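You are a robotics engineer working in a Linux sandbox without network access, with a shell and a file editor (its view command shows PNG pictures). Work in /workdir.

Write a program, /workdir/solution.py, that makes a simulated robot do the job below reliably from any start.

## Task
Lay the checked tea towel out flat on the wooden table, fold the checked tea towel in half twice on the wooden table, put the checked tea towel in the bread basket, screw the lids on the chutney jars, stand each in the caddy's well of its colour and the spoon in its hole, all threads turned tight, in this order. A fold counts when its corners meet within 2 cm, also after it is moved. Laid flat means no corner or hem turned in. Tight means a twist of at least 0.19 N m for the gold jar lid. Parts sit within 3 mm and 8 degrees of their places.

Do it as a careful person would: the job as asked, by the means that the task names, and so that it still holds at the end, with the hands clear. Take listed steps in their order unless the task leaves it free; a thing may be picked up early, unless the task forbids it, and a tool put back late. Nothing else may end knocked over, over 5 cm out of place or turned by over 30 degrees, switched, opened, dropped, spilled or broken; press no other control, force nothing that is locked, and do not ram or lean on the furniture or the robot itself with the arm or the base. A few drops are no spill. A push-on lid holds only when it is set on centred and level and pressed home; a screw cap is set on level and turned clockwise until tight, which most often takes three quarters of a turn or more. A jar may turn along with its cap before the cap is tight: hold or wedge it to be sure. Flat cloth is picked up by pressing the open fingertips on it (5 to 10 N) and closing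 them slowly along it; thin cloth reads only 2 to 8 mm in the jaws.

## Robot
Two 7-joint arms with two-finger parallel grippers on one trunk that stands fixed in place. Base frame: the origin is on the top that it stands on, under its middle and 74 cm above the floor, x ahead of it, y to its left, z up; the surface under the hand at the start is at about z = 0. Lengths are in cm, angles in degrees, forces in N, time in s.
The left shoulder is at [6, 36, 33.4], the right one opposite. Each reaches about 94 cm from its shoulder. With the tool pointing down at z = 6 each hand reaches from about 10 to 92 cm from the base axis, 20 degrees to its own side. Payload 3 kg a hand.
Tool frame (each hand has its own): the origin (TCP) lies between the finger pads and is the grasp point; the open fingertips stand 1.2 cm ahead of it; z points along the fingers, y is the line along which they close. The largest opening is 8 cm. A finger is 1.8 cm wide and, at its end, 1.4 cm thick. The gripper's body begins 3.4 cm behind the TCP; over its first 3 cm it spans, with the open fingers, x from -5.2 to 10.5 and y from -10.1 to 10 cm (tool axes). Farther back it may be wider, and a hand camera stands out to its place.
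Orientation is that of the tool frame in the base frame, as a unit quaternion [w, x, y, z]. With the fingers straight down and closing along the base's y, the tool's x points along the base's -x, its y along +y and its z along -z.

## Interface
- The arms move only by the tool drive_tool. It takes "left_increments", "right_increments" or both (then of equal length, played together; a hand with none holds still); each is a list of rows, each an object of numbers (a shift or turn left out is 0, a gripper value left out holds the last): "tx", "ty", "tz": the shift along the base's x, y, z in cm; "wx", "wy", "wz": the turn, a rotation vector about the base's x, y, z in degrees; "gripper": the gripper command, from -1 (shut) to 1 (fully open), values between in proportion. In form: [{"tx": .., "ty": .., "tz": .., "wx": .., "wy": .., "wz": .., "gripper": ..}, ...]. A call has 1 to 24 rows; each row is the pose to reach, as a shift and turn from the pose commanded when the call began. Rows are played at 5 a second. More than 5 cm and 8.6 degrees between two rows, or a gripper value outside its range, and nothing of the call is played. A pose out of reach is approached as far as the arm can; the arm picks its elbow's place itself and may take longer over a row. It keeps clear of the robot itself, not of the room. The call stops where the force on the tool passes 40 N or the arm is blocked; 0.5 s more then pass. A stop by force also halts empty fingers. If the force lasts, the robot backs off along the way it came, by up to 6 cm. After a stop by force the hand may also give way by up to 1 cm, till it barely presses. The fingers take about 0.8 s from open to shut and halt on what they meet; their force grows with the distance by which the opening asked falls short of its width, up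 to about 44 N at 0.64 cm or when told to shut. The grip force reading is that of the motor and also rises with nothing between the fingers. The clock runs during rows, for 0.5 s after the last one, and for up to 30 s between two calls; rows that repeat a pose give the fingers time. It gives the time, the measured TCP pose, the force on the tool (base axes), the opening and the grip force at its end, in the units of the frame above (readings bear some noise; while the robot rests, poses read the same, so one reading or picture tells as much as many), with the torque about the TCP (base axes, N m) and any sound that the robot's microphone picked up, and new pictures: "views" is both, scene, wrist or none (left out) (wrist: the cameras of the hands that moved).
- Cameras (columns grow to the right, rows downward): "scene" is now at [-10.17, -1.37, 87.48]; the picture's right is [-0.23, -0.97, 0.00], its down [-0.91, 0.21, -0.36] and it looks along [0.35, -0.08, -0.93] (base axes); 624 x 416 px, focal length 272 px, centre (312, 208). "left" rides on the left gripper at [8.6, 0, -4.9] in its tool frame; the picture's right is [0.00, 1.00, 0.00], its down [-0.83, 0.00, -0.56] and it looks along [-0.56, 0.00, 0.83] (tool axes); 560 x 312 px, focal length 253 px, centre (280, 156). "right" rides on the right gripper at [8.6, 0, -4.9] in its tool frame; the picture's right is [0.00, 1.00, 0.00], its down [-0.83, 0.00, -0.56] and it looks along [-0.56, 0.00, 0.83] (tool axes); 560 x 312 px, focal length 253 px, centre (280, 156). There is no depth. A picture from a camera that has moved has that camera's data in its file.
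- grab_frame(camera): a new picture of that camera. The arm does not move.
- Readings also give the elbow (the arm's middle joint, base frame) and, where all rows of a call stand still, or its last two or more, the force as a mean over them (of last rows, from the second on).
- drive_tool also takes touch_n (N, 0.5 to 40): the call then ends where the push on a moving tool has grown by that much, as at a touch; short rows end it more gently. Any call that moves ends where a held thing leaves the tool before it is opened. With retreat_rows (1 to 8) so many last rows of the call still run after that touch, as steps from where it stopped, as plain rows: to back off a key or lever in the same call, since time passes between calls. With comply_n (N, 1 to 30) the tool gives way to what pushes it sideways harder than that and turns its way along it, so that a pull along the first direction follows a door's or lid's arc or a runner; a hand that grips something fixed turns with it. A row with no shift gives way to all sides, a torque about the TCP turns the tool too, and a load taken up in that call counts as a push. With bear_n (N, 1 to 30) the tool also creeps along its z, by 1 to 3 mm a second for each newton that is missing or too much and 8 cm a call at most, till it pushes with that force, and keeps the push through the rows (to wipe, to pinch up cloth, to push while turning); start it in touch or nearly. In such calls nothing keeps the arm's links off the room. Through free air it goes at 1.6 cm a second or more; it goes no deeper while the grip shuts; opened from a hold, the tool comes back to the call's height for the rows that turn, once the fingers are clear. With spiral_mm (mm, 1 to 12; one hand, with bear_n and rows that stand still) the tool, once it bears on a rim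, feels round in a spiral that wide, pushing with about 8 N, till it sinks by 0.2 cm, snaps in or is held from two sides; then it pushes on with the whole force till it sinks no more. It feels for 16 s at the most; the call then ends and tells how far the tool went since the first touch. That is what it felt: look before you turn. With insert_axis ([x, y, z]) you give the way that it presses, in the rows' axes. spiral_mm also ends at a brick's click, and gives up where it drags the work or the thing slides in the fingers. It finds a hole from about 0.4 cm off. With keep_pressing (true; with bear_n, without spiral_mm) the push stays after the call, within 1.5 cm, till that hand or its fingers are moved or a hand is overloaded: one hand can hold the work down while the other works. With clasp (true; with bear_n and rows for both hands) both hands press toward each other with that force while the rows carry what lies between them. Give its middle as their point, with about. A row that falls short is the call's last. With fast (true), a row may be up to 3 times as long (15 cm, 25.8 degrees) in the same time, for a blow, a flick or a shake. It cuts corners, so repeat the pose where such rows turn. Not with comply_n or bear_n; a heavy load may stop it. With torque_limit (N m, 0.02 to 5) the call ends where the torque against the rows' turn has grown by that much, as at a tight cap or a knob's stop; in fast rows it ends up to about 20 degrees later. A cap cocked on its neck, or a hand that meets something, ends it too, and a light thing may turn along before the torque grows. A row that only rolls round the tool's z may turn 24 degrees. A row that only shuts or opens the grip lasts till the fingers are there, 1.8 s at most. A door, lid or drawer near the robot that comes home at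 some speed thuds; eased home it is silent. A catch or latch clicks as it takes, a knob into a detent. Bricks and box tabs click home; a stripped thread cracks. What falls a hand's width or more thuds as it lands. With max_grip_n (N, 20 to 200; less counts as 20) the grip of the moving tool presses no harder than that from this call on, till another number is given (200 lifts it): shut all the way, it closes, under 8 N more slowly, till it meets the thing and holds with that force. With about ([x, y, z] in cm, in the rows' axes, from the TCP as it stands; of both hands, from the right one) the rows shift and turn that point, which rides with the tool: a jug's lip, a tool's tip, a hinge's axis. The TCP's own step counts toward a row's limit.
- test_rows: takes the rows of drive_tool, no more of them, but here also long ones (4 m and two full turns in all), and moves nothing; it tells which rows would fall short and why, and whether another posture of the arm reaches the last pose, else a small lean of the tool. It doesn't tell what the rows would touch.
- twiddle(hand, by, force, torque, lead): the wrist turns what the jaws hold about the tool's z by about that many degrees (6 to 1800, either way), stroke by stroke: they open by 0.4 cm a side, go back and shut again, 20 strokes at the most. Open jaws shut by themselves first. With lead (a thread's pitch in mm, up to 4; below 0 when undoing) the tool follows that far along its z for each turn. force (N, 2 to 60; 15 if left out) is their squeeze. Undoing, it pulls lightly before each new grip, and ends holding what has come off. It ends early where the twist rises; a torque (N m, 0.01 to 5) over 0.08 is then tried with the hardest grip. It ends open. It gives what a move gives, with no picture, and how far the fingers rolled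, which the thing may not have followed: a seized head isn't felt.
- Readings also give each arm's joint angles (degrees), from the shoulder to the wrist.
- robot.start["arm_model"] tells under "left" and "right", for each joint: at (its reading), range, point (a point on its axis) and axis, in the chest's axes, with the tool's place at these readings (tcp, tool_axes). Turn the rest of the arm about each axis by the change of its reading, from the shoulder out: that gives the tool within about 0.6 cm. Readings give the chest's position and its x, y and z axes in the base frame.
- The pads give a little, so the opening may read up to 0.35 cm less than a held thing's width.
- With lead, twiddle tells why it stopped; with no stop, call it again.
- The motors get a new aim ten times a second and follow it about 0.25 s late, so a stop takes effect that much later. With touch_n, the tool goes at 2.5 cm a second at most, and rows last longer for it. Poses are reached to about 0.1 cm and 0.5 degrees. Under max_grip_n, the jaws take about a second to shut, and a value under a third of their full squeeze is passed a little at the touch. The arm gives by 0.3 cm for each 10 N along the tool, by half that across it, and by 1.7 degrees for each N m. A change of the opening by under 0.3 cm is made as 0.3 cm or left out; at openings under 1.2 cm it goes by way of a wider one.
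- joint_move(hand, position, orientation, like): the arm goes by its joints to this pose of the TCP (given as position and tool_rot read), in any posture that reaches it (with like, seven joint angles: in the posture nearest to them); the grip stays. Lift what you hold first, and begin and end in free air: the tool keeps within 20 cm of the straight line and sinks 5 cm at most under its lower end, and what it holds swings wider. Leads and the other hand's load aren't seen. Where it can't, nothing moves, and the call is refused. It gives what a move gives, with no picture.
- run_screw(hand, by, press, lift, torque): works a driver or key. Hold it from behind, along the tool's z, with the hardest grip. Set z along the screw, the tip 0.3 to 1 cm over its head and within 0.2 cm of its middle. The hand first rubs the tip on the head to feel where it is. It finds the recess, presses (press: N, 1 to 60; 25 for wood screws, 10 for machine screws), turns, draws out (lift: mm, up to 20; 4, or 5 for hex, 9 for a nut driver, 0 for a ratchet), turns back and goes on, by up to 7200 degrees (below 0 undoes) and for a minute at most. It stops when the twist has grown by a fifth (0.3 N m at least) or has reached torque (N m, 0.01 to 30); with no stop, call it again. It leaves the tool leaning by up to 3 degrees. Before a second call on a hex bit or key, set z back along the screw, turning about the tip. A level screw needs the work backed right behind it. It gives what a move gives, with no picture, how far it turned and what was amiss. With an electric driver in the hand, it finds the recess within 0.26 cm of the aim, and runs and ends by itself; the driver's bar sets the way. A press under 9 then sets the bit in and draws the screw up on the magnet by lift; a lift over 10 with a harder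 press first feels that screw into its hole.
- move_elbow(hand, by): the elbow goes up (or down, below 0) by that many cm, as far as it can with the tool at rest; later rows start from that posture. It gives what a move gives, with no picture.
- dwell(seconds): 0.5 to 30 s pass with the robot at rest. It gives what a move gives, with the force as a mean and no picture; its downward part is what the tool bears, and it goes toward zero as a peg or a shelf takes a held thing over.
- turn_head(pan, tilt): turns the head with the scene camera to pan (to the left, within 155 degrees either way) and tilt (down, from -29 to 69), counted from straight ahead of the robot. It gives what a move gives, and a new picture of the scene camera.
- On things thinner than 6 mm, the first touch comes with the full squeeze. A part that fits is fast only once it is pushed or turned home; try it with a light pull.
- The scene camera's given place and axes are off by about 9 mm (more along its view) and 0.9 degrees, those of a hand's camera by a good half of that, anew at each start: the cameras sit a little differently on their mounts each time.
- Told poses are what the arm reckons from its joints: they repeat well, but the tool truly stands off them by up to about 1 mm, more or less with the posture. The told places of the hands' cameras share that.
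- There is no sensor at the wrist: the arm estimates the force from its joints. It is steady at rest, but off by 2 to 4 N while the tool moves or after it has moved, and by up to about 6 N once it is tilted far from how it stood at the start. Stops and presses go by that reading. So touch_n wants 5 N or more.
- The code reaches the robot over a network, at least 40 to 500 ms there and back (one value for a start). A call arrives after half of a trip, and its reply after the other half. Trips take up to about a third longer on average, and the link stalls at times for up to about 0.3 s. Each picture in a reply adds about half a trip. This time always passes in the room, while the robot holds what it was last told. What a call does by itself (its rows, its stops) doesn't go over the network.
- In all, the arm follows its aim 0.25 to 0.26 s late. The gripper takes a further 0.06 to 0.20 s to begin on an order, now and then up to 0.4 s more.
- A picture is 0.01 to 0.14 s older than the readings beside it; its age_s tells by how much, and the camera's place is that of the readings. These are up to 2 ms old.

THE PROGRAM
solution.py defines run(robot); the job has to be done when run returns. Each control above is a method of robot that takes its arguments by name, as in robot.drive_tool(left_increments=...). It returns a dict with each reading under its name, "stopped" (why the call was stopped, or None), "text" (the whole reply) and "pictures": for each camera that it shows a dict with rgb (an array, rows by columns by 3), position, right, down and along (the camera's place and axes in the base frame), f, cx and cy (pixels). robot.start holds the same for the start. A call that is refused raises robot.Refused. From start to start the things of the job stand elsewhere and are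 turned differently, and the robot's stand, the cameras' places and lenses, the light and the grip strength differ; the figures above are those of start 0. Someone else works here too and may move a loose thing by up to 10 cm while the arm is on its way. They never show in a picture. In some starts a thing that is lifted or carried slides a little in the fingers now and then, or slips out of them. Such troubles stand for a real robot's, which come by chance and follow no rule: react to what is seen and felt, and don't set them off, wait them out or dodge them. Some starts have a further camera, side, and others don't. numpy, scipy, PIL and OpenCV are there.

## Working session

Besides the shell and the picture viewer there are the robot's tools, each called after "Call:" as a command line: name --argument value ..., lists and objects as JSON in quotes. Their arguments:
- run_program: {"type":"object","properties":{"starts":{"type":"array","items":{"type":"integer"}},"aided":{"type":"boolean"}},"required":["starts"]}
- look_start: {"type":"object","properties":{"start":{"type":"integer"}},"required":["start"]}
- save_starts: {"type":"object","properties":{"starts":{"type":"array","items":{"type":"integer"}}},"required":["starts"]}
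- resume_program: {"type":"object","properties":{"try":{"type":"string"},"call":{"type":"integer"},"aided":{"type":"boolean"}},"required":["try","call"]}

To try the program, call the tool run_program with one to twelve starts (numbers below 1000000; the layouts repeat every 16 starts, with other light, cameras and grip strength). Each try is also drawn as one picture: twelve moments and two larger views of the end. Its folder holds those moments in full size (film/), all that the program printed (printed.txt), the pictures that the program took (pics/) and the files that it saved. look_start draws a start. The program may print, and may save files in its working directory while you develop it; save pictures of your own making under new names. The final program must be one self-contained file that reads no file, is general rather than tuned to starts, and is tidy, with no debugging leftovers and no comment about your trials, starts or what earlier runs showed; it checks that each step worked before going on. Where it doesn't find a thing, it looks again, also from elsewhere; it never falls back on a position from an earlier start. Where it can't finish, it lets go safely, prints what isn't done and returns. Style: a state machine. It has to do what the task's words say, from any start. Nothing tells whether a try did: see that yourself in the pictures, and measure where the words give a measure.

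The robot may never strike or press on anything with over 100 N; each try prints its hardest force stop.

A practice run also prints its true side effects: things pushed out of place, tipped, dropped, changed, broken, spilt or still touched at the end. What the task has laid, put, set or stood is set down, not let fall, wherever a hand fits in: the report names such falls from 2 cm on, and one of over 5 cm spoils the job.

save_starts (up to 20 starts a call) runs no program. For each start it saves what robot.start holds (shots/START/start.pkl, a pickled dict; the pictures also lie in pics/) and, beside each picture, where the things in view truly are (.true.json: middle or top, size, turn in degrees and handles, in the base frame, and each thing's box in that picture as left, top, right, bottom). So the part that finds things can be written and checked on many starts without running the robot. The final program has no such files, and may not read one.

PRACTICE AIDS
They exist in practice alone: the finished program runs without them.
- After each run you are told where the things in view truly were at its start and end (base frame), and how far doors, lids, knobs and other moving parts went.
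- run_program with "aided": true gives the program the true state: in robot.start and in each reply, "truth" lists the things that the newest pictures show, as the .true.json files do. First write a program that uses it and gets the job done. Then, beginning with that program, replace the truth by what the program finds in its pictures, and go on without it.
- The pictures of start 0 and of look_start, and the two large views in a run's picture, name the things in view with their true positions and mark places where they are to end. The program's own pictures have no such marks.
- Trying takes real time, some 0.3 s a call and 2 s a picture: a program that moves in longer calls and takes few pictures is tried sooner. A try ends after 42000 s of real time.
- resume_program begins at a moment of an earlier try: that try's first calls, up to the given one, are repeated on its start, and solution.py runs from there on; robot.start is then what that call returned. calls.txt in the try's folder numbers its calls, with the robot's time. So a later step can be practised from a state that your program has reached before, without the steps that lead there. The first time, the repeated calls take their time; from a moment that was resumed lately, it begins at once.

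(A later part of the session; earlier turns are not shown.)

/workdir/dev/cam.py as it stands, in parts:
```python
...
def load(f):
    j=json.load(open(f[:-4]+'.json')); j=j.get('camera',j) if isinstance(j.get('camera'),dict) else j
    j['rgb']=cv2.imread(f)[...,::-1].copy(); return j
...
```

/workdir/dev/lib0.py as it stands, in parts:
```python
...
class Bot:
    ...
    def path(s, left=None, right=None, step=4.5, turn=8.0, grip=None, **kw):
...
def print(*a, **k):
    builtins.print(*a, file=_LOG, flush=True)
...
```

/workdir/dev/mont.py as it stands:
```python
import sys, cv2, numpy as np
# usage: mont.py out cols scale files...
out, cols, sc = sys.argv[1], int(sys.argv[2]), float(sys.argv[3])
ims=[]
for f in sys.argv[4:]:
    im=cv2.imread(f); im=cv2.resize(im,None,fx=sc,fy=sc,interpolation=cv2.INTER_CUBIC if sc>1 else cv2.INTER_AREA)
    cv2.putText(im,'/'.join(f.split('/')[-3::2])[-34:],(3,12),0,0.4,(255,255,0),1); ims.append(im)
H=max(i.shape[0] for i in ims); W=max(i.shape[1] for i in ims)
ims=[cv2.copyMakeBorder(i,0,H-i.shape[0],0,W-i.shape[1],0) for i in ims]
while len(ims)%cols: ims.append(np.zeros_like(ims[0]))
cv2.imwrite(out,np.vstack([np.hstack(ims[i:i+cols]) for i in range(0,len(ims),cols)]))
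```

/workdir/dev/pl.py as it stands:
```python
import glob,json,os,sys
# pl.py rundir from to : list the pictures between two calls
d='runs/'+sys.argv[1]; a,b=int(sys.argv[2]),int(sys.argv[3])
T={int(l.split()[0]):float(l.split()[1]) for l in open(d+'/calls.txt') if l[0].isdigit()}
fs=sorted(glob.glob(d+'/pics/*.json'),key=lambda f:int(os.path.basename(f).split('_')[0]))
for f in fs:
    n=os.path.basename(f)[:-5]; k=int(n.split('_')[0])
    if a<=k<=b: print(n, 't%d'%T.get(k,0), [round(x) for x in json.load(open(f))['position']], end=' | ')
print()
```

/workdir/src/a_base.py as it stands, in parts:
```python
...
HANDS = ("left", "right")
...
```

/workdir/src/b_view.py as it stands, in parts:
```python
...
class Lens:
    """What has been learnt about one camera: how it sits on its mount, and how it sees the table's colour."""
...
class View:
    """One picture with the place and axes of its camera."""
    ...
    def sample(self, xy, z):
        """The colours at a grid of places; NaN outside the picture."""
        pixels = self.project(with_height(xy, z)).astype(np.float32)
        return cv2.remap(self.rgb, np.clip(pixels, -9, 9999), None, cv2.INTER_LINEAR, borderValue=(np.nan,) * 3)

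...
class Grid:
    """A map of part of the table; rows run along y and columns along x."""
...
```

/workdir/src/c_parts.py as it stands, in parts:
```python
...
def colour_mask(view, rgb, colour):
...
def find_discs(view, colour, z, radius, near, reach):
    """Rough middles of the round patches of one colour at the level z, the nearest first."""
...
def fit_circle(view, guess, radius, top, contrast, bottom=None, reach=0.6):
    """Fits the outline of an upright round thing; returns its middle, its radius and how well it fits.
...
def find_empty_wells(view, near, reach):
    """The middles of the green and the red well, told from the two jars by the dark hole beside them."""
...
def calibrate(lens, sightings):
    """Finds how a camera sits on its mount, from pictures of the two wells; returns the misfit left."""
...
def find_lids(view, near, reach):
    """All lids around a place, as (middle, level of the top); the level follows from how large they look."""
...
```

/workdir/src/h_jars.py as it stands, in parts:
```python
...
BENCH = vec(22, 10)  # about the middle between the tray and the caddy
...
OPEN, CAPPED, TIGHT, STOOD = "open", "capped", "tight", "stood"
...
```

View /tmp/m.png

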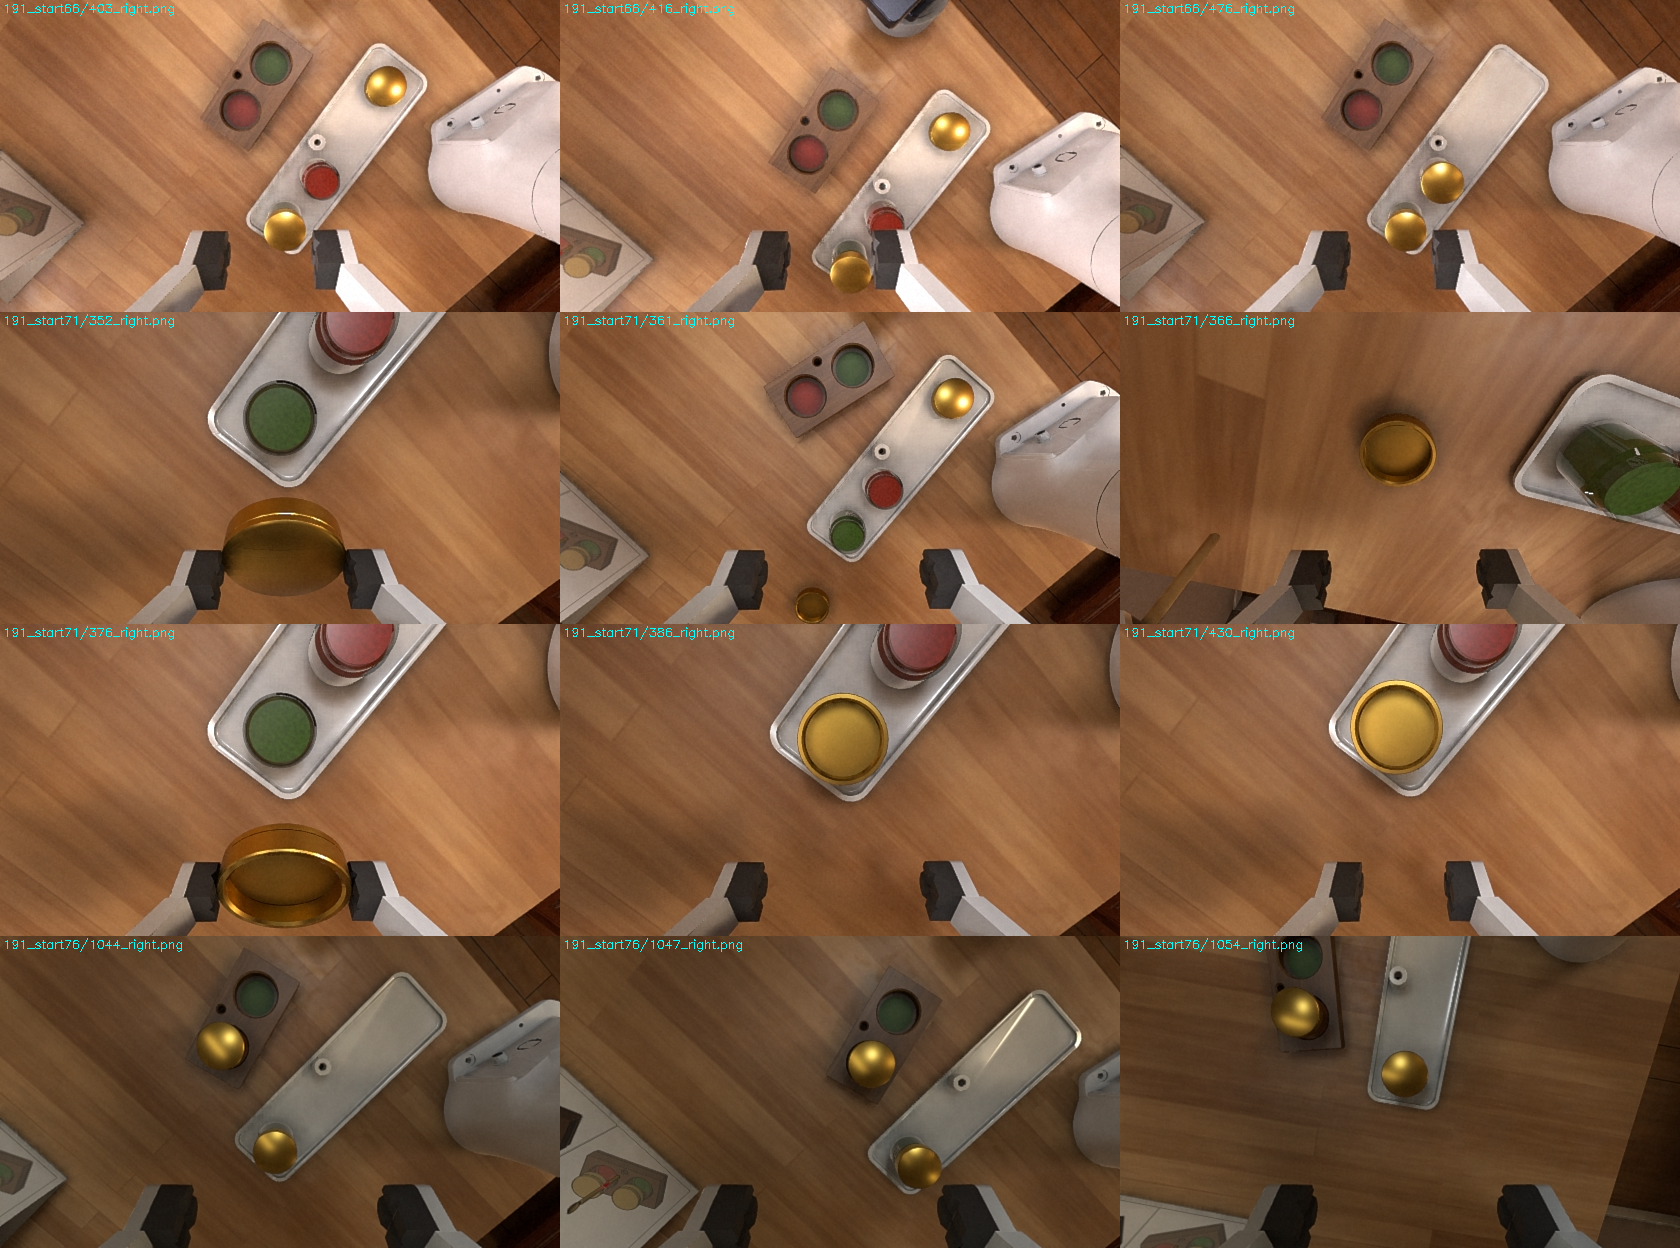

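```bash
cd /workdir && python3 dev/pl.py 191_start73 600 652; sed -n 636,652p runs/191_start73/calls.txt | tr '\n' ';'; echo; sed -n 342,361p runs/191_start71/calls.txt | tr '\n' ';'; echo;  sed -n 509,532p runs/191_start76/calls.txt | tr '\n' ';'; P=runs/191_start; python3 dev/mont.py /tmp/m.png 3 1 ${P}73/pics/{652,656,671,676,700,724}_right.png ${P}76/pics/{532,555,558}_left.png; grep -h "left the tool" runs/*/log.txt runs/191*/printed.txt | wc -l; grep -l "left the tool" runs/*/log.txt | tr '\n' ' '
```

```text
628_right t1111 [22, 10, 36] | 631_right t1114 [21, 2, 24] | 634_right t1116 [23, 18, 21] | 652_right t1142 [22, 10, 36] | 
636 1118.2 s move_elbow;637 1120.1 s move_elbow;638 1120.2 s test_rows;639 1123.8 s drive_tool;640 1123.9 s grab_frame;641 1124.4 s test_rows;642 1126.3 s drive_tool;643 1126.4 s grab_frame;644 1126.6 s test_rows;645 1132.5 s drive_tool;646 1134.2 s drive_tool;647 1136.1 s drive_tool;648 1137.9 s drive_tool;649 1139.4 s drive_tool;650 1140.7 s drive_tool;651 1142.0 s drive_tool;652 1142.1 s test_rows;
342 623.2 s drive_tool;343 624.9 s drive_tool;344 626.5 s drive_tool;345 628.4 s drive_tool;346 629.8 s drive_tool;347 633.4 s drive_tool;348 634.7 s drive_tool;349 634.9 s test_rows;350 640.3 s drive_tool;351 642.4 s drive_tool;352 644.0 s drive_tool;353 645.9 s drive_tool;354 647.3 s drive_tool;355 651.0 s drive_tool;356 652.2 s drive_tool;357 652.4 s test_rows;358 657.8 s drive_tool;359 659.9 s drive_tool;360 661.5 s drive_tool;361 663.4 s drive_tool;
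509 833.8 s grab_frame;510 836.6 s test_rows;511 840.6 s drive_tool;512 843.4 s drive_tool;513 844.2 s drive_tool;514 845.4 s drive_tool;515 847.0 s drive_tool;516 847.1 s test_rows;517 852.6 s drive_tool;518 857.8 s drive_tool;519 858.7 s move_elbow;520 859.6 s move_elbow;521 859.7 s test_rows;522 863.8 s drive_tool;523 863.9 s grab_frame;524 864.2 s test_rows;525 865.8 s drive_tool;526 865.9 s grab_frame;527 866.3 s test_rows;528 866.4 s test_rows;529 866.5 s test_rows;530 866.6 s test_rows;531 866.7 s test_rows;532 868.7 s drive_tool;66
runs/012_start0/log.txt runs/012_start3/log.txt runs/014_start9/log.txt runs/030_start9/log.txt runs/059_start1/log.txt runs/074_start4/log.txt runs/076_start4/log.txt runs/090_start2/log.txt runs/090_start6/log.txt runs/110_start1/log.txt runs/110_start10/log.txt runs/110_start4/log.txt runs/110_start5/log.txt runs/110_start9/log.txt runs/114_start0/log.txt runs/114_start12/log.txt runs/114_start6/log.txt runs/114_start8/log.txt runs/133_start18/log.txt runs/135_start24/log.txt runs/135_start28/log.txt runs/135_start30/log.txt runs/136_start16/log.txt runs/148_start29/log.txt runs/159_start39/log.txt runs/159_start40/log.txt runs/159_start42/log.txt runs/176_start44/log.txt runs/176_start48/log.txt runs/181_start39/log.txt runs/181_start44/log.txt runs/190_start55/log.txt runs/190_start63/log.txt 
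```

View /tmp/m.png

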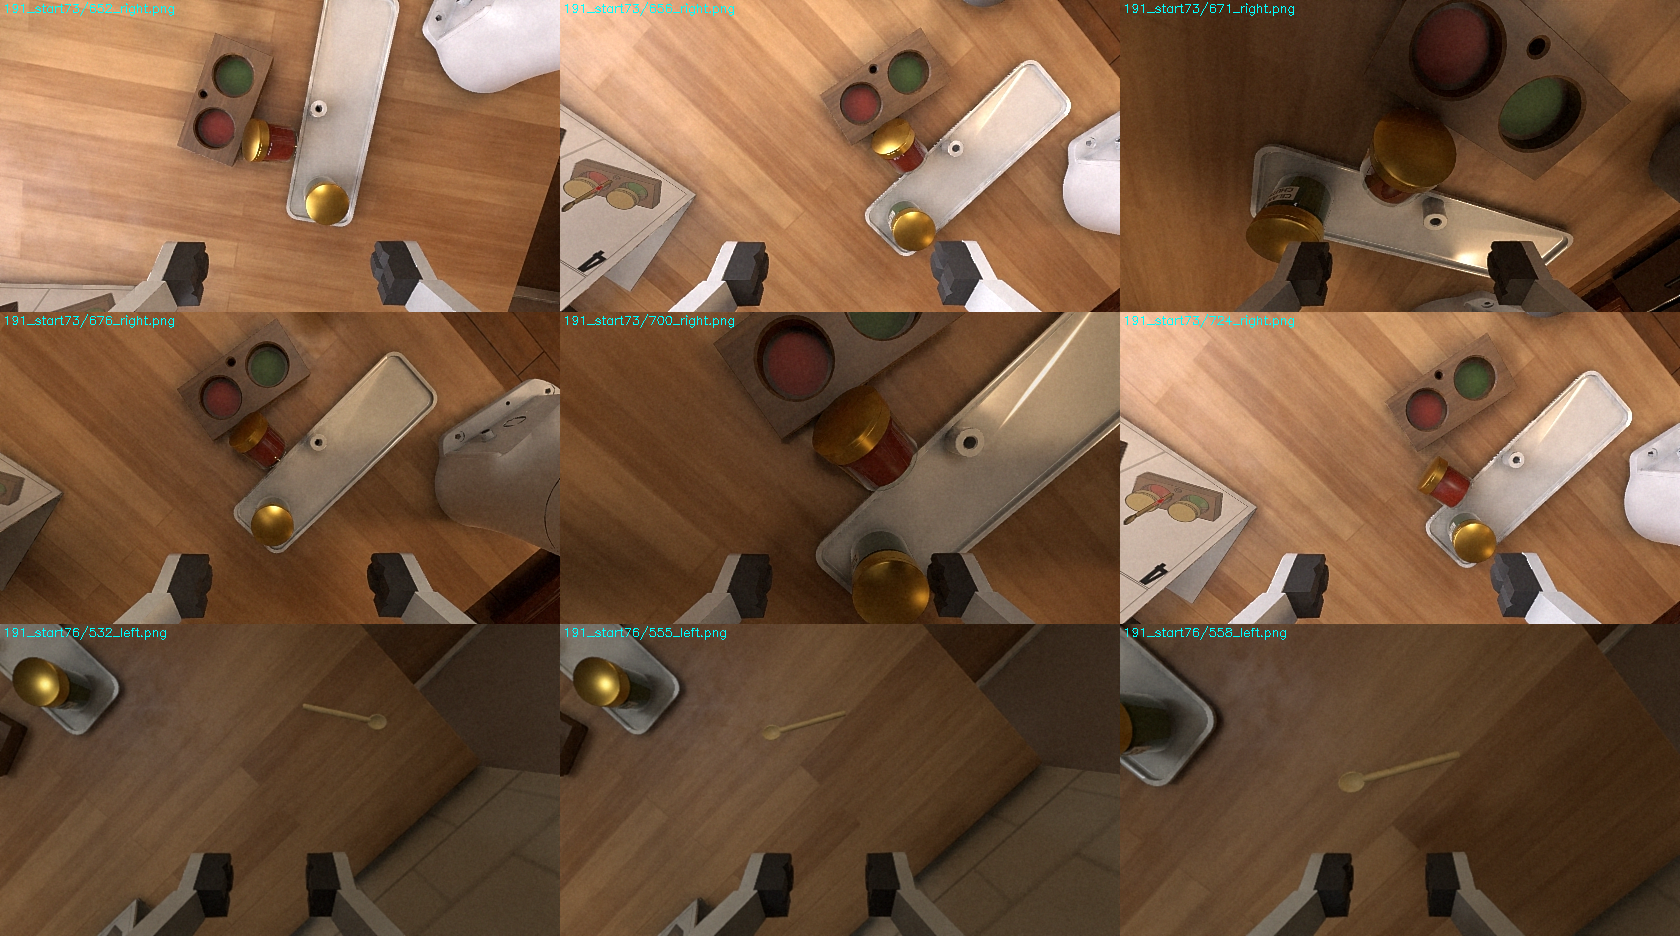

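```bash
cd /workdir
cat > dev/off.py <<'EOF'
import glob, json, os, sys, cv2, numpy as np
exec(''.join(open(f).read() for f in sorted(glob.glob('/workdir/src/[a-h]_*.py'))))
sys.path.insert(0, '/workdir/dev')
from data import grid as montage
np.set_printoptions(precision=2, suppress=True, linewidth=200)
def names(d): return sorted((os.path.basename(f)[:-4] for f in glob.glob('/workdir/runs/%s/pics/*.png' % d)), key=lambda n: int(n.split('_')[0]))
def pic(d, n):
    f = '/workdir/runs/%s/pics/%s' % (d, n); j = json.load(open(f + '.json')); j['rgb'] = cv2.imread(f + '.png')[..., ::-1].copy(); return j
def lenses(d):
    """calibrated from the run's first pictures"""
    L = {h: Lens() for h in HANDS}; L['scene'] = Lens()
    for h in HANDS:
        S = []
        for n in [n for n in names(d) if n.endswith(h) and 0 < int(n.split('_')[0]) < 60][:7]:
            v = View(pic(d, n), L[h]); w = find_empty_wells(v, BENCH, 25)
            if w is not None: S.append((v, np.array(w)))
        calibrate(L[h], S)
    return L
def view(d, n, L): return View(pic(d, n), L[n.split('_')[1]])
EOF
cat > /tmp/t.py <<'EOF'
exec(open('/workdir/dev/off.py').read())
d='191_start66'; L=lenses(d); print(L['right'].wood); ims=[]
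for n in ('403_right','406_right','416_right','476_right','482_right','488_right'):
    v=view(d,n,L); lids=find_lids(v,BENCH,30); print(n,lids, find_empty_wells(v,BENCH,25))
    g=Grid((3,-3),(40,27),0.1); rgb=v.sample(g.xy,4.0); m=colour_mask(v,rgb,'gold')
    ims+= [np.nan_to_num(rgb), m*255.0]
    for level in (1.8,3.8,6.0):
        for guess in find_discs(v,'gold',level-.3,2.7,BENCH,30): print('   ',level,guess,fit_circle(v,guess,2.7,level,not_gold,level-1.4))
montage(ims,4,'/tmp/m.png')
EOF
python3 /tmp/t.py
```

```text
[0.36 0.36]
403_right [(array([ 7.79, 17.33]), 1.7999999999999998), (array([31.81, 21.57]), 3.8)] [array([16.96,  4.09]), array([24.28,  5.43])]
    1.8 [ 7.9  17.35] (array([ 7.79, 17.33]), np.float64(2.603905190140454), 1.0)
    1.8 [32.8  22.45] (array([32.39, 22.23]), np.float64(2.916004667827587), 0.9444444444444444)
    3.8 [ 8.65 16.9 ] (array([ 8.57, 16.95]), np.float64(2.4609618398463087), 1.0)
    3.8 [31.9 21.7] (array([31.81, 21.57]), np.float64(2.771857275016851), 0.9583333333333334)
    6.0 [ 9.7  16.45] (array([ 9.46, 16.54]), np.float64(2.318370631301824), 1.0)
    6.0 [31.15 20.8 ] (array([31.15, 20.85]), np.float64(2.594417991931871), 0.9583333333333334)
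406_right [(array([ 7.64, 17.28]), 1.7999999999999998)] [array([16.92,  3.98]), array([24.2 ,  5.29])]
    1.8 [ 7.75 17.2 ] (array([ 7.64, 17.28]), np.float64(2.593993828569441), 1.0)
    1.8 [31.15 23.95] (array([31.3 , 23.62]), np.float64(2.8418034656258864), 0.5833333333333334)
    3.8 [ 8.95 16.3 ] (array([ 8.76, 16.4 ]), np.float64(2.444696645859824), 1.0)
    3.8 [31.  22.6] (array([31.1 , 22.38]), np.float64(2.680202698524916), 0.5972222222222222)
    6.0 [10.3 15.4] (array([10.02, 15.39]), np.float64(2.297423646527345), 1.0)
    6.0 [30.7 21.1] (array([30.89, 20.97]), np.float64(2.5048058557080983), 0.5694444444444444)
416_right [(array([ 7.73, 17.41]), 1.7999999999999998), (array([30.92, 20.93]), 6.0)] [array([16.93,  4.17]), array([24.19,  5.49])]
    1.8 [ 7.75 17.35] (array([ 7.73, 17.41]), np.float64(2.61006076503551), 1.0)
    1.8 [33.1  23.35] (array([32.89, 23.03]), np.float64(2.921852081430257), 0.9722222222222222)
    3.8 [ 8.35 16.75] (array([ 8.29, 16.74]), np.float64(2.4676197701374445), 1.0)
    3.8 [32.05 22.15] (array([32.04, 22.01]), np.float64(2.7858888767342442), 0.9444444444444444)
    6.0 [ 9.25 16.  ] (array([ 8.89, 16.07]), np.float64(2.3148507674441037), 1.0)
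    6.0 [31.15 20.95] (array([30.92, 20.93]), np.float64(2.7019436518977047), 1.0)
476_right [(array([23.21, 19.66]), 6.0), (array([31.76, 21.7 ]), 3.8)] [array([16.96,  4.08]), array([24.25,  5.44])]
    1.8 [23.5 21.1] (array([23.4 , 20.84]), np.float64(2.957025414666993), 1.0)
    1.8 [32.65 22.6 ] (array([32.35, 22.36]), np.float64(2.9261985736427163), 0.9305555555555556)
    3.8 [23.35 20.35] (array([23.31, 20.29]), np.float64(2.8124875423804316), 1.0)
    3.8 [31.9  21.85] (array([31.76, 21.7 ]), np.float64(2.773404138031313), 0.9444444444444444)
    6.0 [23.2 19.6] (array([23.21, 19.66]), np.float64(2.629094513200338), 1.0)
    6.0 [31.15 20.95] (array([31.12, 20.95]), np.float64(2.6008622800608276), 0.9305555555555556)
482_right [(array([23.32, 19.49]), 6.0), (array([31.18, 20.8 ]), 6.0)] None
    1.8 [22.45 19.6 ] (array([22.54, 19.79]), np.float64(2.955645524903185), 1.0)
    1.8 [31.75 21.4 ] (array([31.45, 21.24]), np.float64(2.9850311749074177), 1.0)
    3.8 [22.9 19.6] (array([22.95, 19.62]), np.float64(2.848788156536513), 1.0)
    3.8 [31.45 21.1 ] (array([31.34, 21.04]), np.float64(2.854901575179533), 1.0)
    6.0 [23.35 19.45] (array([23.32, 19.49]), np.float64(2.650047253387357), 1.0)
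    6.0 [31.3 20.8] (array([31.18, 20.8 ]), np.float64(2.6644602225594456), 1.0)
488_right [(array([23.17, 19.4 ]), 6.0), (array([31.04, 20.7 ]), 6.0)] None
    1.8 [20.8  20.95] (array([20.91, 20.62]), np.float64(2.935661669499), 0.9722222222222222)
    1.8 [29.8  22.45] (array([29.8 , 22.08]), np.float64(2.9418035709819774), 0.9444444444444444)
    3.8 [21.85 20.2 ] (array([22.  , 20.03]), np.float64(2.800671588203159), 1.0)
    3.8 [30.4  21.55] (array([30.44, 21.41]), np.float64(2.8440658257018945), 1.0)
    6.0 [23.2 19.3] (array([23.17, 19.4 ]), np.float64(2.6294712861404297), 1.0)
    6.0 [31.   20.65] (array([31.04, 20.7 ]), np.float64(2.649243259959028), 1.0)
```

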